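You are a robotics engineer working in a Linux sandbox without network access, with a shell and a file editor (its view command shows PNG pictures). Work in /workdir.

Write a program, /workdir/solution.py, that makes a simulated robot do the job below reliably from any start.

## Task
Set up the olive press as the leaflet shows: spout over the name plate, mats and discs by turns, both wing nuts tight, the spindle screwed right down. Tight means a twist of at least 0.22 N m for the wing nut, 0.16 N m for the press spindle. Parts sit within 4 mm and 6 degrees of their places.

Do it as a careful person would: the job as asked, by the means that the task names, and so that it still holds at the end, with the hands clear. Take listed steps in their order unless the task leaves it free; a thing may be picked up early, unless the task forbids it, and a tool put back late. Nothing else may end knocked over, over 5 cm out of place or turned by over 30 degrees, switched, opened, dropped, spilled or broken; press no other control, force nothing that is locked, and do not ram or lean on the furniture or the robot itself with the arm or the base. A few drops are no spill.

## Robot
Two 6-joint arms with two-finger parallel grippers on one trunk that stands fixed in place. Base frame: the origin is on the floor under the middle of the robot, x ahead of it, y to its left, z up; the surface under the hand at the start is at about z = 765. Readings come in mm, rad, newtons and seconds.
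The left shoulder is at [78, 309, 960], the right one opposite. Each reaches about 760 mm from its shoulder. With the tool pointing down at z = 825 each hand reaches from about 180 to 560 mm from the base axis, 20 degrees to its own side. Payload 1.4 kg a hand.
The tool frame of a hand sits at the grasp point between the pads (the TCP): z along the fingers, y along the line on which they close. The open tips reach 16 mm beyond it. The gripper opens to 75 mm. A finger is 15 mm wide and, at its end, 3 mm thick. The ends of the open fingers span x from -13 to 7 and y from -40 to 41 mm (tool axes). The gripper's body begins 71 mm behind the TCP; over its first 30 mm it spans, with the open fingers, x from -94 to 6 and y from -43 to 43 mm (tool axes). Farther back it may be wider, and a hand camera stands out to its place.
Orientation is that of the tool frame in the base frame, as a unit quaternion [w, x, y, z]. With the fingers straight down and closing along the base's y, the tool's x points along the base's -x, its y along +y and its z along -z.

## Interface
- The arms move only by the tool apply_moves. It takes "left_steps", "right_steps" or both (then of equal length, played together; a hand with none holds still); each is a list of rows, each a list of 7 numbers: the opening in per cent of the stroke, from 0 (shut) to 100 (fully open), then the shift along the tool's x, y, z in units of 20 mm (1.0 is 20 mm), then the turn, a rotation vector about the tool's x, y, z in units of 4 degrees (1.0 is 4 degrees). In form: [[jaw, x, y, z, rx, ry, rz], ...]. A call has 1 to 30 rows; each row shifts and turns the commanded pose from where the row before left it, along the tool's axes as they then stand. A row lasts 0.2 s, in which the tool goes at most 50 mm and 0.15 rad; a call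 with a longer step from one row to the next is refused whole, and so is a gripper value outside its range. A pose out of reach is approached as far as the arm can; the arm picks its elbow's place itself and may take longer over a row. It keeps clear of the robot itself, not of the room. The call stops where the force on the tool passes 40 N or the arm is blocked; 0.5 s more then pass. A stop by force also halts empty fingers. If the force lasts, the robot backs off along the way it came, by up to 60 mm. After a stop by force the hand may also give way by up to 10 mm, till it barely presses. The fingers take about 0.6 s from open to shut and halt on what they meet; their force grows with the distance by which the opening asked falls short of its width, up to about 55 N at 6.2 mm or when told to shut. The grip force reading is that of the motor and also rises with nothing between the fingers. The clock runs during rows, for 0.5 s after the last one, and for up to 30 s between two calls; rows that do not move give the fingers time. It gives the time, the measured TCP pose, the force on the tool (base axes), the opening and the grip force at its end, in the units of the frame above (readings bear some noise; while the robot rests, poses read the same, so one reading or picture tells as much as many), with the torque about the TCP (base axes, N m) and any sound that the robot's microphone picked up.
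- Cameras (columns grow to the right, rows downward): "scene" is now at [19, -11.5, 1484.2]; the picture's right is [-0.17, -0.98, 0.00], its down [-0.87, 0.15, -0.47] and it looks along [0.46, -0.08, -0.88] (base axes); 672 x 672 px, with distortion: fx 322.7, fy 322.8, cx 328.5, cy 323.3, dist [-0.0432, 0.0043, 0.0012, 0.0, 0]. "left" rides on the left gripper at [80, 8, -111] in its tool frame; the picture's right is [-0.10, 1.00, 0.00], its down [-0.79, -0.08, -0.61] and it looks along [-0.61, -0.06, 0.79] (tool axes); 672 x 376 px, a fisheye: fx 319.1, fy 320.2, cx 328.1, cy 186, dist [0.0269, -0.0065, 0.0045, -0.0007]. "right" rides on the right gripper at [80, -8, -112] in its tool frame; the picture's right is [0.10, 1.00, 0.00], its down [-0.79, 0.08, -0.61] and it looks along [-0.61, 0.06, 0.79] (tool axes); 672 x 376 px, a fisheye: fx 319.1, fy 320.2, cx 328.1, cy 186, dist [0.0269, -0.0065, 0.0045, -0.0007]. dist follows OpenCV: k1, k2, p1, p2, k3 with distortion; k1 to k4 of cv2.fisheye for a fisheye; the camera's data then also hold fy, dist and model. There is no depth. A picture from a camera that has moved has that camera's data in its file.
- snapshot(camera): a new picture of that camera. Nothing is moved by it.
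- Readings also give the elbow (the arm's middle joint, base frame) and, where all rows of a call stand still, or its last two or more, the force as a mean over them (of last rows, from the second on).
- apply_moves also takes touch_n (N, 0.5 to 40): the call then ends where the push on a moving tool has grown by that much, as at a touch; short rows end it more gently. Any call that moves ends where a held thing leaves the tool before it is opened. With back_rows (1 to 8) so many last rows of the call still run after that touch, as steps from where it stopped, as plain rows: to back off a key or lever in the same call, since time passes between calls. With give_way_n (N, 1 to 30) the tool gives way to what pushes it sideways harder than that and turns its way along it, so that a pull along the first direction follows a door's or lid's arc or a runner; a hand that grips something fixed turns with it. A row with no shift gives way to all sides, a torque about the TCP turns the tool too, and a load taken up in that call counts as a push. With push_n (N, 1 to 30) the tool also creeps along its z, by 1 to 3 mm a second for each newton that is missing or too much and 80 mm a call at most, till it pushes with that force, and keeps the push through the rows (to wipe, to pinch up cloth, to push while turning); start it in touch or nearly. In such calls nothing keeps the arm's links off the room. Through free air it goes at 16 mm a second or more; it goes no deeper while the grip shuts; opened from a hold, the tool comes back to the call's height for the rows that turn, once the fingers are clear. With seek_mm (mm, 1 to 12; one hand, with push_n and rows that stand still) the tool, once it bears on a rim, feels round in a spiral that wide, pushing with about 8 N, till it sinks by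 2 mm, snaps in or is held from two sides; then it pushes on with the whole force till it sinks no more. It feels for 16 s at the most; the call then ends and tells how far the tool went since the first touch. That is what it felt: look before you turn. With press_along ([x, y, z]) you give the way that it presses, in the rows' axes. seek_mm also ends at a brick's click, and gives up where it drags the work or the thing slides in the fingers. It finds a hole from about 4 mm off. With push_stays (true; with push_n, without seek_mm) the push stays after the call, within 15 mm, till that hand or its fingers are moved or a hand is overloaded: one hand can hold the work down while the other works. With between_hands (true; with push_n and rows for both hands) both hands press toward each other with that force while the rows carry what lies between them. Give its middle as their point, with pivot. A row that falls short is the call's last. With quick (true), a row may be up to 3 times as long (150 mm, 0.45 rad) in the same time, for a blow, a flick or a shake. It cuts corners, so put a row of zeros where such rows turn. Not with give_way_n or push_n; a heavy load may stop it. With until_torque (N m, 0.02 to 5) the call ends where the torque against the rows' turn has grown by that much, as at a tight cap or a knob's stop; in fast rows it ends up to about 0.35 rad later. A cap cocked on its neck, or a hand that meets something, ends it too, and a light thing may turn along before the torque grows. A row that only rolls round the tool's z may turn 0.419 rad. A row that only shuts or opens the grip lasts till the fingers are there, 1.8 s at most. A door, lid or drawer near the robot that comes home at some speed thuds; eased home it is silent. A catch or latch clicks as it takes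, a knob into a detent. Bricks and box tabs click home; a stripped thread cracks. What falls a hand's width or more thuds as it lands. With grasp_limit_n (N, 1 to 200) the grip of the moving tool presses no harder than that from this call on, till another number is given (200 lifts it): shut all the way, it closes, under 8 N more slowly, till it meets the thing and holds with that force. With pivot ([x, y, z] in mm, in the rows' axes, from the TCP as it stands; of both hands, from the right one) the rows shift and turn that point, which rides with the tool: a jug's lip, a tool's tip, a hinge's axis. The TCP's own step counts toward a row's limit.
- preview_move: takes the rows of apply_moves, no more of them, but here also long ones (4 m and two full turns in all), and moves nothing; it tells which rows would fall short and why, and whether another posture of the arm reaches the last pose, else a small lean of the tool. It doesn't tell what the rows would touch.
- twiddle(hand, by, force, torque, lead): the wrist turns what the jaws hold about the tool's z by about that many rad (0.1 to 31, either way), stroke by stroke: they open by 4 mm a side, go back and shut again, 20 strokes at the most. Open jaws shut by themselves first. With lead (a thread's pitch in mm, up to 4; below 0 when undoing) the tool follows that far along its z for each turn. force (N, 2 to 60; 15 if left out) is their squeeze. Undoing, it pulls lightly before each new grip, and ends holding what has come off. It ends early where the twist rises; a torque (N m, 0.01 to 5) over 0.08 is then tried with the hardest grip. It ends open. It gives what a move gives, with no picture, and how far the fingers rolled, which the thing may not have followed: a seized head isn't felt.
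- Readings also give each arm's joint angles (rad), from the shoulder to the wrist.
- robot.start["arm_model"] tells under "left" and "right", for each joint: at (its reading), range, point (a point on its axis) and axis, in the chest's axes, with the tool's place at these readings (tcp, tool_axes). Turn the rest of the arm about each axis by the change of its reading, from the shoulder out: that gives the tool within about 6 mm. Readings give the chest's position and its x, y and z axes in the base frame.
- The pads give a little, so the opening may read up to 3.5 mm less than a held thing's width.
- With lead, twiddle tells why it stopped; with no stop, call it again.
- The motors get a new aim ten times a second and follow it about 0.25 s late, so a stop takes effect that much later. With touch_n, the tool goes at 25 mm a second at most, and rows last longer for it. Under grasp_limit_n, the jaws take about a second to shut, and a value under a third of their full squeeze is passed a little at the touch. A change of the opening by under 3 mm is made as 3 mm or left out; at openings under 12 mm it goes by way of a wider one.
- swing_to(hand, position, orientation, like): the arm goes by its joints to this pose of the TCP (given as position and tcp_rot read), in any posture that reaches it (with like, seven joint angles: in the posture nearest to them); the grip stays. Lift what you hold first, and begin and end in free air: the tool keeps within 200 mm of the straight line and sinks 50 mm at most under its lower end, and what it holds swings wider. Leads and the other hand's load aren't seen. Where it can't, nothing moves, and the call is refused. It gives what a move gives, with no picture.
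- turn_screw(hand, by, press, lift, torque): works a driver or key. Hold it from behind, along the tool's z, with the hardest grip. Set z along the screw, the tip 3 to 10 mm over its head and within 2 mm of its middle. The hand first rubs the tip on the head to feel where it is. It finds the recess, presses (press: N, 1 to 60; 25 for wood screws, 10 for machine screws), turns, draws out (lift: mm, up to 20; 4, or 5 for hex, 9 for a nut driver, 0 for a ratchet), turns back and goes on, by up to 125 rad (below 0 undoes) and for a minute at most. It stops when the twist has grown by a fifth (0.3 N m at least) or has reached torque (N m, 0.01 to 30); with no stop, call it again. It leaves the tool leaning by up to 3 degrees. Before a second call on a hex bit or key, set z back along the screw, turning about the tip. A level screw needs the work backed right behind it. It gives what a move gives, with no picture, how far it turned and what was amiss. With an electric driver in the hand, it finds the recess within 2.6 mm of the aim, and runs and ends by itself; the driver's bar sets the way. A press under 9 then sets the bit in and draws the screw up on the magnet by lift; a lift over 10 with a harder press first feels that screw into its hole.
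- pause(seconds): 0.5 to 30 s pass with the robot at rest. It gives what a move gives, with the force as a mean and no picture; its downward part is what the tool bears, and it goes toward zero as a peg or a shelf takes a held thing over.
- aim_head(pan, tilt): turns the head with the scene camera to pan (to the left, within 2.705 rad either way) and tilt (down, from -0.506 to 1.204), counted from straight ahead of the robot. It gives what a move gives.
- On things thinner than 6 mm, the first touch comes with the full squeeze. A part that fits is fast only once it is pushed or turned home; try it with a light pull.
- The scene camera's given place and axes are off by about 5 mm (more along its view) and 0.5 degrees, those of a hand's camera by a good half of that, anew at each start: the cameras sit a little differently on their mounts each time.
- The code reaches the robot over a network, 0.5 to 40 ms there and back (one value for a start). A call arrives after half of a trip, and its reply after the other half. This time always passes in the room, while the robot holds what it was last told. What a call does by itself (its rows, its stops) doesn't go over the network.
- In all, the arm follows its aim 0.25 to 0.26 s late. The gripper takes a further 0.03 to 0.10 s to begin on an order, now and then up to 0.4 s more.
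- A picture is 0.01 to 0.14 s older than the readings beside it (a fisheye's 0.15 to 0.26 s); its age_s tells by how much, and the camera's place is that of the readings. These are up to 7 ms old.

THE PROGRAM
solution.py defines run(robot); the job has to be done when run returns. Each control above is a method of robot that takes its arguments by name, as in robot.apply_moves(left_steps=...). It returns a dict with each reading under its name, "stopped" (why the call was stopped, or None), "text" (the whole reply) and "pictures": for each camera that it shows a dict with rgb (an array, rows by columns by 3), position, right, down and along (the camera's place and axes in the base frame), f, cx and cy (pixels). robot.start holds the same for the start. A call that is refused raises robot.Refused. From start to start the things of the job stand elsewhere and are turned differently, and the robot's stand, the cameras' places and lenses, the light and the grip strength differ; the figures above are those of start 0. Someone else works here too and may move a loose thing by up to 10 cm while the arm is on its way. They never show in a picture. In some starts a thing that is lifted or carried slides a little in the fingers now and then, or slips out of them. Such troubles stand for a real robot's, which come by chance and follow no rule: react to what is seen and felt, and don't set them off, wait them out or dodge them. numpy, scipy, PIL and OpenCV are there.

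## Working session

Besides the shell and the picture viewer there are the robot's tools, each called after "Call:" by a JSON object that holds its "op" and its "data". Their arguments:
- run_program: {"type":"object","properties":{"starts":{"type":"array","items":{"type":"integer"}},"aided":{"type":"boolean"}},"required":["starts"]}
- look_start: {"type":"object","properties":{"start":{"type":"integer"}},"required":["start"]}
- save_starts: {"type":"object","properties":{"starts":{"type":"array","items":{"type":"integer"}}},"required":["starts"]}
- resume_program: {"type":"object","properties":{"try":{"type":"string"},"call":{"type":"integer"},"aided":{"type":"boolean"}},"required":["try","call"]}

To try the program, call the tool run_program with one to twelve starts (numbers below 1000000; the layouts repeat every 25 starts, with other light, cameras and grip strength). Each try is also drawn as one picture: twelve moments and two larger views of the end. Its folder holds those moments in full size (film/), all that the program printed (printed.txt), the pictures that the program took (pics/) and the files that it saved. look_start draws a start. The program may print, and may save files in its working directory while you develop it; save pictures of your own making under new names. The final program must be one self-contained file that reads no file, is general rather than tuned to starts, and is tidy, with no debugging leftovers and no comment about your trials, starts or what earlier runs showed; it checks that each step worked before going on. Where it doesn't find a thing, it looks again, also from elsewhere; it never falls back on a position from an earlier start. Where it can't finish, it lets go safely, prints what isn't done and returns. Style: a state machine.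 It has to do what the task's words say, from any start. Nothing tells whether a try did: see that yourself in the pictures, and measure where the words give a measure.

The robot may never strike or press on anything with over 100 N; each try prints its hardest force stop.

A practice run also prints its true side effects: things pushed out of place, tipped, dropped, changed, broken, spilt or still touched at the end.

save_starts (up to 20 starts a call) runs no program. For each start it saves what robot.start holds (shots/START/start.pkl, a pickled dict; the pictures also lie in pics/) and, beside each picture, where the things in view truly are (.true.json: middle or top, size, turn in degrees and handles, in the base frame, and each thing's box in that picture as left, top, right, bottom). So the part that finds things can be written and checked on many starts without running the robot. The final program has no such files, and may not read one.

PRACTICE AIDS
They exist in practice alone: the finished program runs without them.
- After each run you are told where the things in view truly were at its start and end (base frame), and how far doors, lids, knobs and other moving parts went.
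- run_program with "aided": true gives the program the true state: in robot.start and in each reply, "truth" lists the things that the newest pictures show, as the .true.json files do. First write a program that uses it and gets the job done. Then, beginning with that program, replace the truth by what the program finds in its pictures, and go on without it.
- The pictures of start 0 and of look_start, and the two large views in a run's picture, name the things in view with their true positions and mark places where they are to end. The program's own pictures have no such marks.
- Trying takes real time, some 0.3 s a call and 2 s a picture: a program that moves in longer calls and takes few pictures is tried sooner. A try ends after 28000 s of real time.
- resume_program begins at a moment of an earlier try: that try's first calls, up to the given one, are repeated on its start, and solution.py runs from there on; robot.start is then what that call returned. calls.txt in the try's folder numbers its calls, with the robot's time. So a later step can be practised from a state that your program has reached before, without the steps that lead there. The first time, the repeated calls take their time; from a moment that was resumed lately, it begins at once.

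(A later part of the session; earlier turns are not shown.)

```bash
cd /workdir && cat src/25_parts.py src/30_view.py
```

```text
# ------------------------------------------------------------------ the press and its parts
# Sizes are in mm. Each origin lies in the middle of the part's foot, with z up as it is fitted.

TABLE = 765.0
FELT, PEDESTAL = 8.0, 20.0
BASE_TOP, POST_Y, POST_SHOULDER, POST_TOP = 34.0, 75.0, 132.0, 162.0
PAN_PLATFORM, PIN_LENGTH = 14.0, 72.0
HEIGHT = dict(pan=20.5, pin=PIN_LENGTH, mat=12.0, disc=5.0, block=26.0, beam=20.0, nut=22.0, spindle=61.0)
HANDLE_Z = 52.5
PAINTED = dict(span=0.0, rim=0.0)


def tray_shape():
    s = Shape(6.0)
    for out, reach, length in (((1, 0, 0), 120, 144), ((-1, 0, 0), 120, 144), ((0, 1, 0), 150, 114), ((0, -1, 0), 150, 114)):
        out = np.array(out, float)
        run = np.cross(UP, out) * length
        for r, z, normal, weight in ((reach - 0.4, 11.6, UP + out, 1.0), (reach - 5.2, 11.6, UP - out, 1.0),
                                     (reach - 0.4, 1.4, out - UP, 0.4), (reach - 5.3, 8.3, -out - UP, 0.4)):
            s.line(out * r + run + UP * z, out * r - run + UP * z, normal, hint=GREEN, crease=0.0, fillet=0.5, rim=weight)
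        ends = [out * (reach - 5.5) - run * 1.03, out * (reach - 0.2) + run * 1.03 + 11.8 * UP]
        s.box(np.min(ends, 0), np.max(ends, 0))
    s.box((-119, -149, 0), (119, 149, FELT))
    return s


def base_shape():
    s = Shape(4.0)
    s.box_edges((-60, -105.1, 2.8), (60, 105.1, 32.7), fillet=6.4, hint=GREEN, crease=0.0)
    s.box((-58, -103, 5), (58, 103, 30.5))
    s.box((-53, -98, 5), (53, 98, 32.6))
    s.box((-60.2, -50, 8), (0, 50, 27))
    s.circle(39.3, 38, (-1, 1))
    s.circle(45, 38, (1, 1), rim=0.3, crease=0.3)
    s.tube(44.5, 30, 37.8, bore=39.6)
    plate = [(-60.2, -43.1, 9), (-60.2, 43.1, 9), (-60.2, 43.1, 26), (-60.2, -43.1, 26)]
    for i, out in enumerate(((0, 0, -1), (0, 1, 0), (0, 0, 1), (0, -1, 0))):
        s.line(plate[i], plate[(i + 1) % 4], out, hint=LIGHT, **PAINTED)
    s.spacing = 2.5
    for y in (-POST_Y, POST_Y):
        s.rod((0, y, 50), (0, y, 130), 7.05)
        s.rod((0, y, 134), (0, y, 160), 4.5, rim=0.6)
        s.circle(7.0, 131.5, (1, 1), (0, y))
        s.circle(3.85, POST_TOP, (1, 1), (0, y))
        s.tube(10, 30, 41, (0, y))
        s.tube(7, 30, 131.5, (0, y))
        s.tube(4.1, 131, POST_TOP, (0, y))
    return s


def pan_shape():
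    s = Shape()
    s.circle(47.15, 20.4, (1, 1))
    s.circle(43.55, 20.4, (-1, 1))
    s.circle(30.1, 13.75, (1, 1))
    s.circle(7.0, 13.75, (-1, 1))
    s.rod((0, 0, 6), (0, 0, 20), 47.1)
    s.rod((-49, 0, 11.5), (-72, 0, 9.0), 3.1, rim=2.0)
    s.tube(47, 4, 20.3, bore=43.7)
    s.tube(30, 0, 13.6, bore=7.2)
    s.tube(44, 0, 5)
    s.box((-76, -2, 8.5), (-47, 2, 12))
    return s


def pin_shape():
    s = Shape(2.0)
    s.rod((0, 0, 3), (0, 0, PIN_LENGTH - 3), 5.95)
    s.circle(4.3, PIN_LENGTH, (1, 1))
    s.circle(4.3, 0, (1, -1))
    s.tube(5.9, 3, PIN_LENGTH - 3)
    s.tube(4.2, 0, PIN_LENGTH)
    return s


def disc_shape():
    s = Shape()
    s.circle(28.55, 3.35, (1, 1), fillet=1.55, crease=0.5)
    s.circle(28.55, 1.55, (1, -1), fillet=1.55, crease=0.5)
    s.circle(6.45, 4.9, (-1, 1))
    s.tube(29.5, 0.3, 4.6, bore=6.7)
    return s


def mat_shape():
    s = Shape()
    s.circle(28.6, 10.8, (1, 1), fillet=1.15, crease=0.0)
    s.circle(28.6, 1.3, (1, -1), fillet=1.15, crease=0.0)
    s.circle(6.3, 12, (-1, 0), hint=LIGHT, **PAINTED)
    s.circle(20.9, 11.9, (-1, 0), hint=RED, **PAINTED)
    s.circle(24.5, 11.9, (1, 0), hint=RED, **PAINTED)
    s.tube(29.2, 0.5, 11.5, bore=6.6)
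    return s


def block_shape():
    s = Shape()
    s.circle(27.7, 0.3, (1, -1))
    s.circle(27.8, 21.6, (0.92, 0.38), span=22.5)
    s.circle(24.8, 25.8, (0.38, 0.92), span=22.5, crease=0.3)
    s.rod((0, 0, 1), (0, 0, 21), 27.8)
    s.circle(13.5, 26.1, (1, 0), hint=YELLOW, **PAINTED)
    s.tube(27.6, 0.5, 21.4, bore=6.6)
    s.tube(24.4, 20, 25.6)
    return s


def beam_shape():
    s = Shape(4.0)
    s.box_edges((-16, -97, 0), (16, 97, 20), fillet=0.45)
    s.box((-15.7, -96.7, 0.3), (15.7, 96.7, 19.7))
    for y, r in ((-POST_Y, 5.0), (POST_Y, 5.0), (0.0, 7.9)):
        s.circle(r, 20, (-1, 0), (0, y), hint=LIGHT, **PAINTED)
    s.circle(13.4, 20, (1, 0), hint=YELLOW, **PAINTED)
    return s


def nut_shape():
    s = Shape(2.0)
    s.circle(10.4, 0, (1, -1), hint=YELLOW)
    s.circle(9.3, 13, (1, 1))
    s.circle(4.4, 13, (-1, 0), hint=LIGHT, **PAINTED)
    s.rod((0, 0, 0), (0, 0, 13), 10.45, 9.35, hint=YELLOW)
    s.tube(9.1, 0, 12.8, bore=4.7)
    s.tube(10.0, 0.2, 4, bore=4.7)
    wing = [(9.5, 2.5), *[(14.85 + 4.4 * np.cos(a), 16.8 + 4.4 * np.sin(a)) for a in np.radians(np.arange(-40, 141, 30))], (8, 13.5)]
    for side in (1, -1):
        for (x0, z0), (x1, z1) in zip(wing, wing[1:]):
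            out = unit([side * (z1 - z0), 0, x0 - x1])
            for y in (1, -1):
                s.line((side * x0, 1.2 * y, z0), (side * x1, 1.2 * y, z1), out + [0, y, 0], fillet=1.0, crease=0.0, hint=YELLOW)
        s.solids.append((pose(rot([np.pi / 2, 0, 0]), (side * 14.85, 0, 16.8)), np.array([5.0, 5.0, 1.9]), 0.0))
        s.box((side * 11.5 - 2.5, -1.9, 8), (side * 11.5 + 2.5, 1.9, 15))
    return s


def spindle_shape():
    s = Shape(2.0)
    for side in (1, -1):
        s.rod((side * 13, 0, HANDLE_Z), (side * 33, 0, HANDLE_Z), 5.05)
        s.ball((side * 38.9, 0, HANDLE_Z), 6.35, RED)
    s.rod((0, 0, 44), (0, 0, 58), 12.3)
    s.circle(9.5, 58, (1, 1), fillet=2.9)
    s.circle(12.3, 43, (1, -1))
    s.rod((0, 0, 5), (0, 0, 40), 7.7, rim=0.5)
    s.circle(5.0, 0, (1, -1))
    s.tube(11.5, 43.3, 60)
    s.tube(7.0, 4, 44)
    s.tube(4.8, 0.2, 5)
    s.solids.append((pose(rot([0, np.pi / 2, 0]), (0, 0, HANDLE_Z)), np.array([4.9, 4.9, 43.0]), 0.0))
    return s


def socket_shape(r, height, bore):
    s = Shape()
    s.circle(r, height, (1, 1))
    s.circle(r, 0, (1, -1), hint=YELLOW)
    s.circle(bore, height, (-1, 0), hint=LIGHT, **PAINTED)
    s.rod((0, 0, 1), (0, 0, height - 1), r)
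    s.tube(r - 0.1, 0, height - 0.1, bore=bore + 0.1)
    return s


SHAPES = dict(tray=tray_shape(), base=base_shape(), pan=pan_shape(), pin=pin_shape(), disc=disc_shape(),
              mat=mat_shape(), block=block_shape(), beam=beam_shape(), nut=nut_shape(), spindle=spindle_shape(),
              holder=socket_shape(16.4, 21.8, 9.0), cup=socket_shape(14.8, 17.6, 7.15))


# ------------------------------------------------------------------ pictures

OPPONENT = np.array([[0.35, 0.45, 0.2], [1.1, -1.1, 0.0], [0.45, 0.45, -0.9]], np.float32)


class View:
    """One picture with its lens and the camera's pose."""

    def __init__(self, picture):
        self.rgb = np.asarray(picture["rgb"], np.float32)
        self.colour = cv2.GaussianBlur(self.rgb, (0, 0), 0.6) @ OPPONENT.T
        self.focal = np.array([picture["f"], picture.get("fy", picture["f"])], float)
        self.centre = np.array([picture["cx"], picture["cy"]], float)
        self.dist = np.r_[picture.get("dist", []), np.zeros(5)]
        self.fisheye = picture.get("model") == "fisheye"
        axes = np.column_stack([picture["right"], picture["down"], picture["along"]])
        self.T = pose(rot(rotvec(axes)), picture["position"])
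        self.seen = {}
        rows, columns = np.indices(self.rgb.shape[:2])
        self.free = (np.hypot(columns - self.centre[0], rows - self.centre[1]) < 1.09 * self.focal[0]).astype(np.uint8)
        self.free[:2] = self.free[-2:] = self.free[:, :2] = self.free[:, -2:] = 0

    def cover(self, corners):
        """Leaves out the part of the picture that a convex thing hides."""
        if np.all(apply(inv(self.T), corners)[:, 2] < 0):
            return
        outline = cv2.convexHull(self.project(corners).round().astype(np.int32))
        cv2.fillConvexPoly(self.free, outline, 0)
        cv2.polylines(self.free, [outline], True, 0, 6)

    def pixels(self, c):
        """Pixels of points given in the camera's frame."""
        k = self.dist
        if self.fisheye:
            r = np.hypot(c[..., 0], c[..., 1]) + 1e-9
            a = np.minimum(np.arctan2(r, c[..., 2]), 1.6)
            s = a * a
            xy = c[..., :2] * (a * (1 + s * (k[0] + s * (k[1] + s * (k[2] + s * k[3])))) / r)[..., None]
        else:
            xy = np.clip(c[..., :2] / np.maximum(c[..., 2:], 1e-3), -3, 3)
            x, y, s = xy[..., 0], xy[..., 1], np.sum(xy * xy, -1)
            skew = np.stack([2 * k[2] * x * y + k[3] * (s + 2 * x * x), k[2] * (s + 2 * y * y) + 2 * k[3] * x * y], -1)
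            xy = xy * (1 + s * (k[0] + s * (k[1] + s * k[4])))[..., None] + skew
        return xy * self.focal + self.centre

    def project(self, pts):
        return self.pixels((pts - self.T[:3, 3]) @ self.T[:3, :3])

    def rays(self, uv):
        """Directions in the room of these pixels."""
        want = (np.asarray(uv, float) - self.centre) / self.focal
        xy = want.copy()
        for _ in range(12):
            a = np.linalg.norm(xy, axis=-1, keepdims=True) + 1e-9
            c = np.concatenate([xy * np.sin(a) / a, np.cos(a)] if self.fisheye else [xy, np.ones_like(a)], -1)
            xy += want - (self.pixels(c) - self.centre) / self.focal
        return unit(c) @ self.T[:3, :3].T

    def at_height(self, uv, z):
        d = self.rays(uv)
        return self.T[:3, 3] + d * ((z - self.T[2, 3]) / np.minimum(d[..., 2], -1e-3))[..., None]

    def shows(self, uv):
        return sample(self.free, uv, cv2.INTER_NEAREST) > 0


def sample(image, uv, how=cv2.INTER_LINEAR):
    flat = np.asarray(uv, np.float32).reshape(-1, 2)
    padded = np.zeros((len(flat) // 1024 + 1, 1024, 2), np.float32)
    padded.reshape(-1, 2)[:len(flat)] = flat
    values = cv2.remap(image, padded, None, how, borderMode=cv2.BORDER_CONSTANT)
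    return values.reshape(-1, *image.shape[2:])[:len(flat)].reshape(*np.shape(uv)[:-1], *image.shape[2:])


class Outline:
    """The edge points of some bodies that a view should show."""

    def __init__(self, view, bodies, others=()):
        eye = view.T[:3, 3]
        rows = []
        for i, body in enumerate(bodies):
            r = body.shape.seen_from(apply(inv(body.T), eye))
            R = body.T[:3, :3].T
            rows.append(np.c_[r[:, :3] @ R + body.p, r[:, 3:6] @ R, r[:, 6:9] @ R, r[:, 9:], np.full(len(r), i)])
        rows = np.vstack(rows)
        rows = rows[view.shows(view.project(rows[:, :3]))]
        for i, body in enumerate([*bodies, *others]):
            back = inv(body.T)
            rows = rows[~body.shape.hides(apply(back, eye), apply(back, rows[:, :3]), -0.35)]
        self.points, self.hint = rows[:, :3], rows[:, 9:12]
        self.curve, self.owner = rows[:, 13].astype(int), rows[:, 14].astype(int)
        self.uv = view.project(self.points)
        run = (view.project(self.points + 0.1 * rows[:, 3:6]) - self.uv) * 10
        self.run = unit(run)
        self.normal = self.run[:, ::-1] * [1, -1]
        outward = np.sum((view.project(self.points + 0.3 * rows[:, 6:9]) - self.uv) * self.normal, 1)
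        self.normal[outward < 0] *= -1
        self.weight = rows[:, 12] * np.minimum(np.linalg.norm(run, axis=1) / 5.0, 1.0)
        self.slope = np.stack([np.sum((view.project(self.points + 0.05 * e) - self.uv) * self.normal, 1) * 20
                               for e in np.eye(3)], 1)

    def motion(self, centre):
        """How each point moves across its edge, in pixels, for a shift and a turn about the centre."""
        return np.c_[self.slope, np.cross(self.points - centre, self.slope)]

    def steps(self, view, reach):
        """The strength of the colour step across each edge point, at each pixel out to reach."""
        across = np.arange(-reach - 1, reach + 2)[None, :, None, None] * self.normal[:, None, None]
        uv = self.uv[:, None, None] + across + np.array([-2.0, -0.7, 0.7, 2.0])[:, None] * self.run[:, None, None]
        colour = sample(view.colour, uv).mean(2)
        step = (colour[:, 2:] - colour[:, :-2]) * (170.0 / (colour[:, 1:-1, :1] + 50.0))
        hinted = np.sum(step * self.hint[:, None], 2)
        strength = np.where(self.hint.any(1)[:, None], np.maximum(hinted, 0) * 1.3, np.linalg.norm(step, axis=2))
        free = view.shows(uv[:, :, 1])
        return strength, free[:, 2:] & free[:, :-2]

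    def search(self, view, reach, keep=4):
        """Offsets and credibility of the best few picture edges near each point."""
        s, free = self.steps(view, reach + 1)
        mid, before, after = s[:, 1:-1], s[:, :-2], s[:, 2:]
        peak = np.where((mid > before) & (mid >= after) & free[:, :-2] & free[:, 2:], mid, 0.0)
        offset = np.arange(-reach, reach + 1) + np.clip(0.5 * (after - before) / (2 * mid - before - after + 1e-6), -1, 1)
        best = np.argsort(-peak, 1)[:, :keep]
        peak = np.take_along_axis(peak, best, 1)
        credit = peak ** 2 / (peak ** 2 + 14.0 ** 2) * np.sqrt(peak / (peak[:, :1] + 1e-6))
        return np.take_along_axis(offset, best, 1), credit


def nudged(T, x):
    """The pose shifted by x[:3] and turned about its own origin by x[3:], in the room's axes."""
    return pose(rot(x[3:]) @ T[:3, :3], T[:3, 3] + x[:3])


def difference(A, B):
    """The x for which nudged(B, x) is A."""
    return np.r_[A[:3, 3] - B[:3, 3], rotvec(A[:3, :3] @ B[:3, :3].T)]


def spread(shift, rise, tilt, turn):
    """The covariance of a pose, from mm sideways and upward and degrees of tilt and turn."""
    return np.diag(np.r_[shift, shift, rise, np.radians([tilt, tilt, turn])] ** 2)


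def fit(view, bodies, cov, others=(), reaches=(10, 4, 2)):
    """Moves the camera and the bodies, within their joint covariance, onto the picture's edges.

    Gives each body's share of edge found, the weight of its edge in view, and the new covariance.
    """
    movers = [view, *bodies]
    starts = [m.T.copy() for m in movers]
    prior = np.linalg.inv(cov)
    for reach in reaches:
        o = Outline(view, bodies, others)
        offsets, credit = o.search(view, reach)
        J = np.zeros((len(o.uv), len(cov)))
        J[:, :6] = -o.motion(view.T[:3, 3])
        for i, body in enumerate(bodies):
            J[o.owner == i, 6 * i + 6:6 * i + 12] = o.motion(body.p)[o.owner == i]
        gone = np.concatenate([difference(m.T, T) for m, T in zip(movers, starts)])
        x = np.zeros(len(cov))
        for width in np.geomspace(max(reach / 2.0, 0.9), max(reach / 6.0, 0.7), 8):
            miss = offsets - (J @ x)[:, None]
            match = credit * np.exp(-0.5 * (miss / width) ** 2)
            match *= (o.weight / (match.sum(1) + 0.25) / (1.5 * width) ** 2)[:, None]
            H = (J.T * match.sum(1)) @ J + prior
            x = np.linalg.solve(H, J.T @ np.sum(match * offsets, 1) - prior @ gone)
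        for i, m in enumerate(movers):
            m.T = nudged(m.T, x[6 * i:6 * i + 6])
    found = np.max(credit * np.exp(-0.5 * (offsets - (J @ x)[:, None]) ** 2), 1, initial=0.0)
    amount = np.bincount(o.owner, o.weight, len(bodies))
    return np.bincount(o.owner, o.weight * found, len(bodies)) / (amount + 1.0), amount, np.linalg.inv(H)


def fit_one(view, body, cov, others=(), reaches=(10, 4, 2)):
    """Fits one body with the camera held still."""
    share, amount, cov = fit(view, [body], block_diag(spread(1e-4, 1e-4, 1e-5, 1e-5), cov), others, reaches)
    return share[0], amount[0], cov[6:, 6:]
```

```bash
cd /workdir && cat src/35_hand.py src/40_arm.py src/50_world.py src/60_plan.py
```

```text
# ------------------------------------------------------------------ the gripper

STROKE = 75.0
FINGER = (((7, -6), (0, 3), 13.5), ((7, -34), (0, 8.5), -16.0), ((7.5, -65), (2, 23.5), -54.0), ((7, -70), (3, 24), -72.0))


def finger_corners(opening):
    """The corners of the convex pieces of both fingers, in the tool's frame."""
    pieces = []
    for side in (1, -1):
        cuts = [[(x, side * (opening / 2 + y), z) for x in xs for y in ys] for xs, ys, z in FINGER]
        pieces += [np.array(a + b) for a, b in zip(cuts, cuts[1:])]
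    return pieces


def block_corners(xs, ys, zs):
    return np.array([(x, y, z) for x in xs for y in ys for z in zs], float)


class Hull:
    """The whole hand at one opening, as convex pieces."""

    def __init__(self, opening):
        ring = [(29 * np.cos(a) - 44, 29 * np.sin(a)) for a in np.arange(8) * np.pi / 4]
        pieces = finger_corners(opening) + [
            block_corners((6, -94), (-43, 43), (-63, -90)), block_corners((72, 106), (-22, 22), (-104, -140)),
            block_corners((-20, 80), (-12, 12), (-110, -128)), np.array([(x, y, z) for x, y in ring for z in (-86, -196)])]
        for side in (1, -1):
            pieces.append(np.array([(x, side * (opening / 2 + y), z) for x, z, ys in (
                (-47, -32, (2, 5)), (-47, -72, (2, 23)), (-94, -57, (2, 16)), (-94, -72, (2, 16))) for y in ys]))
        self.pieces, self.corners = pieces, np.unique(np.vstack(pieces), axis=0)
        planes = [np.unique(ConvexHull(p).equations.round(4), axis=0) for p in pieces]
        self.planes, self.firsts = np.vstack(planes), np.cumsum([0] + [len(p) for p in planes[:-1]])

    def distance(self, pts):
        return np.maximum.reduceat(self.planes[:, :3] @ pts.T + self.planes[:, 3:], self.firsts).min(0)


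hull_at = functools.lru_cache(None)(Hull)


def finger_edges():
    s = Shape()
    g = STROKE / 2
    for side in (1, -1):
        s.spacing = 3.0
        s.line((6.76, side * (g + 2.8), 10), (6.27, side * (g + 8.13), -16), (0, side, 0), hint=DARK, **PAINTED)
        s.line((6.27, side * (g + 8.84), -16), (7.49, side * (g + 23.17), -54), (0, side, 0), hint=DARK, **PAINTED)
        s.line((-9.71, side * g, 10), (-46.78, side * (g + 2.08), -32), (-1, 0, 1), hint=DARK, **PAINTED)
        s.spacing = 0.6
        s.line((5.76, side * (g - 0.3), 13.32), (6.76, side * (g + 1), 13.32), UP, hint=DARK, crease=6.0, **PAINTED)
    return s


def camera_mount(picture, tool):
    """The hand camera's true pose on the tool, from a picture of the open fingers."""
    view = View(picture)
    view.T = inv(tool) @ view.T
    cov = block_diag(spread(2.5, 2.5, 0.25, 0.25), spread(1e-4, 1e-4, 1e-5, 1e-5))
    fit(view, [Body("fingers", finger_edges(), np.eye(4))], cov, reaches=(20, 12, 12, 6, 4, 3, 2, 2))
    return view.T


# ------------------------------------------------------------------ the arms

STIFFNESS = np.array([80e3, 80e3, 80e3, 10e3, 10e3, 10e3])
FRICTION = np.radians([0.1, 0.27, 0.24, 0.24, 0.15, 0.1])
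SHAKE = np.radians([0.4, 0.8, -0.8, 0.8, -0.65, 0.65])
# An arm's errors: joint offsets, sag per N m, the pose of its foot, and a rest that depends on the posture.
ERROR_MEAN = np.r_[np.zeros(6), np.radians([0, 0.04, 0.05, 0.3, 1.0, 0]), 0, 0, -1, 0, np.radians(-0.6), 0, np.zeros(6)]
ERROR_SPREAD = np.r_[np.radians([0.3, 0.5, 0.6, 3.0, 1.5, 2.0, 1e-3, 0.05, 0.12, 0.25, 1.0, 1e-3]),
                     13, 6, 2, np.radians([0.25, 0.4, 0.01]), 0.7, 0.7, 0.6, np.radians([0.15, 0.15, 0.15])]
REST = slice(18, 24)


class Interrupted(Exception):
    """A move ended early."""


class Arm:
    """One arm: its readings, its errors and the rows that move it."""

    def __init__(self, robot, hand):
        self.robot, self.hand = robot, hand
        self.errors = ERROR_MEAN.copy()
        self.held, self.weight = None, 0.0
        self.q, self.travel = np.zeros(6), 0.0
        self.read(robot.start)
        self.command, self.jaw = self.reading.copy(), STROKE
        self.goal, self.lead, self.play = self.q.copy(), np.zeros(6), 0.0
        self.mount = camera_mount(robot.start["pictures"][hand], self.reading)

    def read(self, reply):
        w, x, y, z = reply[self.hand + "_tcp_rot"]
        self.reading = pose(Rotation.from_quat([x, y, z, w]).as_matrix(), reply[self.hand + "_position"])
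        self.opening = reply[self.hand + "_opening"]
        self.force, self.torque = np.array(reply[self.hand + "_wrist_force"]), np.array(reply[self.hand + "_ft_torque"])
        a, side = reply[self.hand + "_joint angles"], 1 if self.hand == "right" else -1
        q = np.array([side * a[0], a[1], a[3], a[4], side * (np.pi / 2 - a[5]), -side * a[6]])
        self.travel += np.linalg.norm(q - self.q)
        self.q = q

    def shift(self, x):
        self.errors = self.errors + x

    def true_pose(self, q, errors=None):
        """Where the tool truly is when the joints read q."""
        e = self.errors if errors is None else errors
        T, points, axes = arm_frames(self.hand, q)
        load = np.zeros(6)
        for centre, newtons, n in (((points[1] + points[2]) / 2, 11.8, 2), ((points[2] + points[3]) / 2, 9.8, 3),
                                   (points[4], 4.9, 4), (apply(T, [-35, 0, -100]), 8.8, 6)):
            lever = (centre - points[:n]) / 1000
            load[:n] += newtons * (lever[:, 0] * axes[:n, 1] - lever[:, 1] * axes[:n, 0])
        T = arm_frames(self.hand, q + e[:6] + e[6:12] * load - [self.play, 0, 0, 0, 0, 0])[0]
        foot = pose(p=shoulder(self.hand))
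        return nudged(foot, e[12:18]) @ inv(foot) @ T @ nudged(np.eye(4), e[REST])

    @property
    def T(self):
        return self.true_pose(self.q)

    @property
    def grip(self):
        return self.held.local if self.held else np.eye(4)

    def joints(self, T):
        """The readings at which the tool truly is at T, and the spare reach there."""
        aim = T @ inv(self.true_pose(self.q)) @ arm_frames(self.hand, self.q)[0]
        for _ in range(4):
            q, spare = joints_for(self.hand, aim)
            aim = T @ inv(self.true_pose(q)) @ arm_frames(self.hand, q)[0]
        return joints_for(self.hand, aim)

    def send(self, postures, jaws=None, **options):
        """Commands these joint angles, one row each."""
        rows, ends = [], []
        for i, q in enumerate(postures):
            T = arm_frames(self.hand, np.clip(q, LIMITS[:, 0] + 0.01, LIMITS[:, 1] - 0.01))[0]
            self.jaw = self.jaw if jaws is None else float(np.clip(jaws[i], 0, STROKE))
            before = ends[-1] if ends else self.command
            step = difference(T, before)
            n = int(max(np.linalg.norm(step[:3]) / 48, np.linalg.norm(step[3:]) / 0.145)) + 1
            for k in range(n):
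                ends.append(nudged(before, step * (k + 1) / n))
                D = inv(nudged(before, step * k / n)) @ ends[-1]
                rows.append([100 * self.jaw / STROKE, *(D[:3, 3] / 20).tolist(), *(np.degrees(rotvec(D[:3, :3])) / 4).tolist()])
        for i in range(0, len(rows), 30):
            reply = self.robot.apply_moves(**{self.hand + "_steps": rows[i:i + 30]}, **options)
            self.read(reply)
            self.command = self.reading.copy() if reply["stopped"] else ends[i:i + 30][-1]
            self.play = np.radians(0.1) * np.tanh((joints_for(self.hand, self.command)[0][0] - self.q[0]) / 0.002)
            if reply["stopped"]:
                self.goal, self.lead = self.q.copy(), np.zeros(6)
                raise Interrupted(reply["stopped"])

    def strain(self, q, force=(0, 0, 0), torque=(0, 0, 0), at=None):
        """How far the command must lead the joints to carry the load and to press with this force and torque."""
        T = arm_frames(self.hand, q)[0]
        pressing = jacobian(self.hand, q, apply(T, self.grip[:3, 3] if at is None else at)).T @ np.r_[force, np.multiply(torque, 1000)]
        carrying = jacobian(self.hand, q, apply(T, self.grip[:3, 3]))[2] * self.weight
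        return (pressing + carrying) / STIFFNESS

    def follow(self, postures, rest=0, **options):
        """Takes the joints through these angles, leading each by its friction."""
        commands = []
        for q in postures:
            self.lead = np.clip(self.lead + (q - self.goal), -FRICTION, FRICTION)
            self.goal = np.array(q)
            commands.append(q + self.lead + self.strain(q))
        self.send(commands + commands[-1:] * rest, **options)

    def sweep(self, q, step=0.1, rest=0):
        n = int(np.abs(q - self.goal).max() / step * 1.3) + 2
        ease = np.linspace(0, 1, n + 1)[1:]
        ease -= 0.1 * np.sin(2 * np.pi * ease)
        self.follow(self.goal + ease[:, None] * (q - self.goal), rest)

    @property
    def aim(self):
        return self.true_pose(self.goal)

    def line(self, T, step=10.0, rest=0):
        start = self.aim
        x = difference(T, start)
        n = int(max(np.linalg.norm(x[:3]), 250 * np.linalg.norm(x[3:])) / step) + 1
        self.follow([self.joints(nudged(start, x * k / n))[0] for k in range(1, n + 1)], rest)

    def shake(self, size=1.0):
        """Frees the joints from their friction by a dying tremor about the goal."""
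        self.lead = np.zeros(6)
        middle = self.goal + self.strain(self.goal)
        self.send([middle + a * SHAKE for a in (1, -0.85, 0.72, -0.6, 0.5, -0.4, 0.3, -0.2, 0) if abs(a) <= size])

    def settle(self, T, within=0.6, tries=4):
        """Brings the tool to T in free air and trims the command by what is missing."""
        self.goal = self.joints(T)[0]
        for _ in range(tries):
            self.shake()
            want, got = arm_frames(self.hand, self.goal)[0], arm_frames(self.hand, self.q)[0]
            if np.linalg.norm((got @ self.grip - want @ self.grip)[:3, 3] * [1, 1, 0.5]) < within:
                return
            self.command = got @ inv(want) @ self.command

    def set_jaws(self, opening, **options):
        self.send([joints_for(self.hand, self.command)[0]], [opening], **options)

    def view(self):
        view = View(self.robot.snapshot(camera=self.hand)["pictures"][self.hand])
        T = self.T
        view.T = T @ self.mount
        side = 1 if self.hand == "right" else -1
        rack = block_corners((6, -20), (-side * (self.opening / 2 + 20), side * (36 - self.opening / 2)), (-64, -80))
        for corners in (*finger_corners(self.opening), rack, block_corners((5, -90), (-40, 0, 40), (-73, -120))):
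            view.cover(apply(T, corners))
        return view

    def slope(self, local):
        """How the pose of something on the tool changes with each of the arm's errors."""
        T = self.T @ local
        steps = np.diag(ERROR_SPREAD * 0.01)
        return np.array([difference(self.true_pose(self.q, self.errors + d) @ local, T) / d.sum() for d in steps]).T


# ------------------------------------------------------------------ what is known of the room

def about(point, origin, cov):
    """The covariance of a pose at origin whose turns, as given in cov, are about another point."""
    L = np.eye(6)
    L[:3, 3:] = np.cross(np.eye(3), np.subtract(origin, point)).T
    return L @ cov @ L.T


def slippage(grip, size):
    """The covariance of a thing's slip between the pads."""
    return about((1, 0, 7), grip[:3, 3], np.diag(np.r_[1, 0.3, 1, np.radians([0.7, 2, 1.2])] ** 2) * size ** 2)


class World:
    """One Kalman filter over the arms' errors and the poses of the things on the table."""

    def __init__(self, arms):
        self.arms, self.members, self.cov = list(arms), [], np.zeros((0, 0))
        for arm in arms:
            cov, H = np.diag(ERROR_SPREAD ** 2), arm.slope(np.eye(4))[:3]
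            self.add(arm, cov - cov @ H.T @ np.linalg.solve(H @ cov @ H.T + 25 * np.eye(3), H @ cov))

    @property
    def bodies(self):
        return [m for m, _ in self.members if isinstance(m, Body)]

    def named(self, *names):
        return [b for b in self.bodies if b.name in names]

    def rows(self, member):
        first = 0
        for m, size in self.members:
            if m is member:
                return np.arange(first, first + size)
            first += size
        return np.zeros(0, int)

    def add(self, member, cov):
        self.remove(member)
        self.members.append((member, len(cov)))
        self.cov = block_diag(self.cov, cov)

    def remove(self, member):
        rows = self.rows(member)
        self.cov = np.delete(np.delete(self.cov, rows, 0), rows, 1)
        self.members = [entry for entry in self.members if entry[0] is not member]

    def loosen(self, member, cov):
        rows = self.rows(member)
        self.cov[np.ix_(rows, rows)] += cov

    def attach(self, body, arm, grip, cov):
        body.holder, body.local, arm.held = arm, grip, body
        self.add(body, cov)

    def detach(self, arm, cov):
        body, T = arm.held, arm.held.T
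        body.holder, body.local, arm.held, arm.weight = None, T, None, 0.0
        self.add(body, cov)

    def forget_rest(self, arm):
        """Lets the posture's share of the arm's errors fade as the arm travels."""
        kept, arm.travel = np.exp(-0.02 - arm.travel / 1.0), 0.0
        rows = self.rows(arm)[REST]
        arm.errors[REST] *= kept
        self.cov[rows] *= kept
        self.cov[:, rows] *= kept
        self.cov[rows, rows] += (1 - kept ** 2) * ERROR_SPREAD[REST] ** 2

    def absorb(self, arm, view, bodies, least=0.33):
        """Corrects the arm's errors and the poses by those of the bodies that the picture confirms."""
        slope = arm.slope(arm.mount)
        view.T = arm.T @ arm.mount
        others = self.bodies
        amount = np.bincount(*(lambda o: (o.owner, o.weight))(Outline(view, bodies, [b for b in others if b not in bodies])), len(bodies))
        bodies = [b for b, a in zip(bodies, amount) if a > 6]
        while bodies:
            H = np.zeros((6 + 6 * len(bodies), len(self.cov)))
            H[:6, self.rows(arm)] = slope
            for i, body in enumerate(bodies):
                H[6 * i + 6:6 * i + 12, self.rows(body)] = np.kron(np.eye(2), body.holder.T[:3, :3]) if body.holder else np.eye(6)
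                if body.holder:
                    H[6 * i + 6:6 * i + 12, self.rows(body.holder)] = body.holder.slope(body.local)
            before = H @ self.cov @ H.T + block_diag(spread(0.25, 0.25, 0.08, 0.08), *[spread(0.2, 0.2, 0.12, 0.12)] * len(bodies))
            blur = max(np.sqrt(np.trace(before[3:6, 3:6])) * view.focal[0], 1.5 * np.sqrt(np.diag(before)[6:].max()))
            copies = [b.copy() for b in bodies]
            start = view.T = arm.T @ arm.mount
            reaches = [r for r in (40, 24, 14, 8) if r < 4 * blur] + [5, 3, 2]
            share, amount, after = fit(view, copies, before, [b for b in others if b not in bodies], reaches)
            view.seen.update({b: (s, a) for b, s, a in zip(bodies, share, amount)})
            if share.min() > least:
                moved = np.concatenate([difference(view.T, start), *[difference(c.T, b.T) for c, b in zip(copies, bodies)]])
                gain = np.linalg.solve(before, H @ self.cov).T
                self.cov -= gain @ (before - after) @ gain.T
                self.cov = (self.cov + self.cov.T) / 2
                for member, _ in self.members:
                    member.shift(gain[self.rows(member)] @ moved)
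                return
            bodies = [b for b, s in zip(bodies, share) if s > least]
        view.T = arm.T @ arm.mount

    def look(self, arm):
        self.forget_rest(arm)
        view = arm.view()
        for other in self.arms:
            for corners in hull_at(round(other.opening)).pieces if other is not arm else ():
                view.cover(apply(other.T, corners))
        pitch = self.rows(arm)[3]
        if self.cov[pitch, pitch] > np.radians(1.0) ** 2:
            self.absorb(arm, view, self.named("tray", "base"))
        self.absorb(arm, view, self.bodies)
        return view


# ------------------------------------------------------------------ planning

class Setback(Exception):
    """A step did not work; the state machine looks again and goes on from what it sees."""


class Room:
    """Things to keep clear of."""

    def __init__(self, bodies):
        self.bodies = [(b.shape, inv(b.T)) for b in bodies]
        self.beads = np.vstack([np.c_[apply(b.T, b.shape.beads[:, :3]), b.shape.beads[:, 3]] for b in bodies])
        corners = [apply(b.T, b.shape.beads[:, :3]) for b in bodies]
        self.bounds = [(c.min(0) - 40, c.max(0) + 40) for c in corners]

    def distance(self, pts, radius=0.0):
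        gap = np.minimum(pts[:, 2] - TABLE, 30.0 + radius)
        for (shape, back), (lo, hi) in zip(self.bodies, self.bounds):
            near = np.all((pts > lo) & (pts < hi), 1)
            if near.any():
                gap[near] = np.minimum(gap[near], shape.distance(apply(back, pts[near])))
        return np.min(gap - radius)

    def hand_gap(self, T, opening):
        hull = hull_at(round(opening))
        local = (self.beads[:, :3] - T[:3, 3]) @ T[:3, :3]
        near = (local[:, 2] < 50) & (np.abs(local[:, 1]) < 95) & (np.abs(local[:, 0]) < 135)
        return min(self.distance(apply(T, hull.corners)), np.min(hull.distance(local[near]) - self.beads[near, 3], initial=30.0))

    def load_gap(self, shape, T):
        local = (self.beads[:, :3] - T[:3, 3]) @ T[:3, :3]
        near = np.all((local > shape.beads[:, :3].min(0) - 35) & (local < shape.beads[:, :3].max(0) + 35), 1)
        return min(self.distance(apply(T, shape.beads[:, :3]), shape.beads[:, 3]),
                   np.min(shape.distance(local[near]) - self.beads[near, 3], initial=30.0))

    def gap(self, arm, q):
        """The least distance from the arm at these joint angles, with its load, to anything."""
        T, points = arm.true_pose(q), arm_frames(arm.hand, q)[1]
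        links = np.array([points[3], points[4], 0.7 * points[3] + 0.3 * points[2]])
        gap = min(self.hand_gap(T, arm.opening), self.distance(links, 38.0))
        return min(gap, self.load_gap(arm.held.shape, T @ arm.grip)) if arm.held else gap


def ease_of(q, spare):
    """How far a posture is from the arm's limits, in mm of reach or degrees; below zero beyond them."""
    return min(spare - 3.0, np.degrees(min(np.min(q - LIMITS[:, 0]), np.min(LIMITS[:, 1] - q))) - 2.0, np.degrees(q[1] + 0.75))


def route(arm, room, goal):
    """Legs of joint angles that take the arm to the goal pose with room to spare."""
    ends = [(arm.goal, arm.aim), (arm.joints(goal)[0], goal)]
    floors = [min(room.gap(arm, q), 6.0) - 1.0 for q, _ in ends]

    def clear(postures, most):
        for q in postures:
            p = arm.true_pose(q)[:3, 3]
            wanted = min(most, *[f + 0.2 * max(np.linalg.norm(p - T[:3, 3]) - 70, 0) for f, (_, T) in zip(floors, ends)])
            if room.gap(arm, q) < wanted:
                return False
        return True

    def between(a, b):
        steps = np.linspace(0, 1, int(np.abs((b - a) * [550, 500, 400, 250, 200, 150]).max() / 14) + 3)[1:-1]
        return (a + s * (b - a) for s in sorted(steps, key=lambda s: (s * 7.3) % 1))

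    def exits(q, T, most):
        found = [[q]]
        for way in [UP] + [unit([np.cos(a), np.sin(a), rise]) for rise in (1.5, 0.5) for a in np.radians([180, 140, 220, 100, 260])]:
            leg = [q]
            for k in range(1, 17):
                step, spare = arm.joints(pose(T[:3, :3], T[:3, 3] + 15 * k * way))
                if ease_of(step, spare) < 0 or not clear([step], most):
                    break
                leg = leg + [step]
                if k in (3, 6, 9, 12, 16):
                    found.append(leg)
        return found

    for most in (22.0, 10.0):
        if clear(between(ends[0][0], ends[1][0]), most):
            return [], ends[1][0], []
        pairs = sorted(itertools.product(*[exits(q, T, most) for q, T in ends]), key=lambda pair: len(pair[0]) + len(pair[1]))
        for out, back in pairs:
            if clear(between(out[-1], back[-1]), most):
                return out[1:], back[-1], back[-2::-1]
    raise Setback("no free way for the " + arm.hand + " arm")


def travel(arm, room, goal, rest=1):
    out, over, back = route(arm, room, goal)
    if out:
        arm.follow(out)
    arm.sweep(over, rest=0 if back else rest)
    if back:
        arm.follow(back, rest)


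def grasp(centre, heading, pitch, pad=(1.0, 7.0), lean=0.0):
    """The tool's pose in a part's frame: its pad point at the centre, fingers pitched toward the heading."""
    R = rot_z(np.radians(heading)) @ rot([np.radians(lean), 0, 0]) @ rot([0, -np.radians(pitch), 0]) @ DOWN_POSE
    return pose(R, np.array(centre, float) - R @ [pad[0], 0.0, pad[1]])


def vantage(arm, room, target, eyes):
    """A tool pose with the camera at the first workable of these places and the target beside or below the fingers."""
    for eye in eyes:
        best = (0.0, None)
        for heading, pitch in itertools.product(range(-90, 91, 10), (0, 10, 20, 30, 40)):
            R = grasp((0, 0, 0), heading, pitch)[:3, :3]
            T = pose(R, eye - R @ arm.mount[:3, 3])
            x, y, z = unit(apply(inv(T @ arm.mount), target))
            across, below = np.degrees(np.arctan2([abs(x), -y], z))
            freedom = min(max(across - 28, below - 6), 50 - across, 27 - below, below + 12)
            if freedom > 2 and ease_of(*joints_for(arm.hand, T)) > 8:
                q, spare = arm.joints(T)
                score = min(freedom, 9) + 0.2 * min(ease_of(q, spare), 25)
                if score > best[0] and ease_of(q, spare) > 0 and room.gap(arm, q) > 25:
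                    best = (score, T)
        if best[1] is not None:
            return best[1]
    raise Setback("no place to look from")


def around(target, bearing, rise, distance):
    bearing, rise = np.radians([bearing, rise])
    return target + distance * np.array([np.cos(bearing) * np.cos(rise), np.sin(bearing) * np.cos(rise), np.sin(rise)])
```

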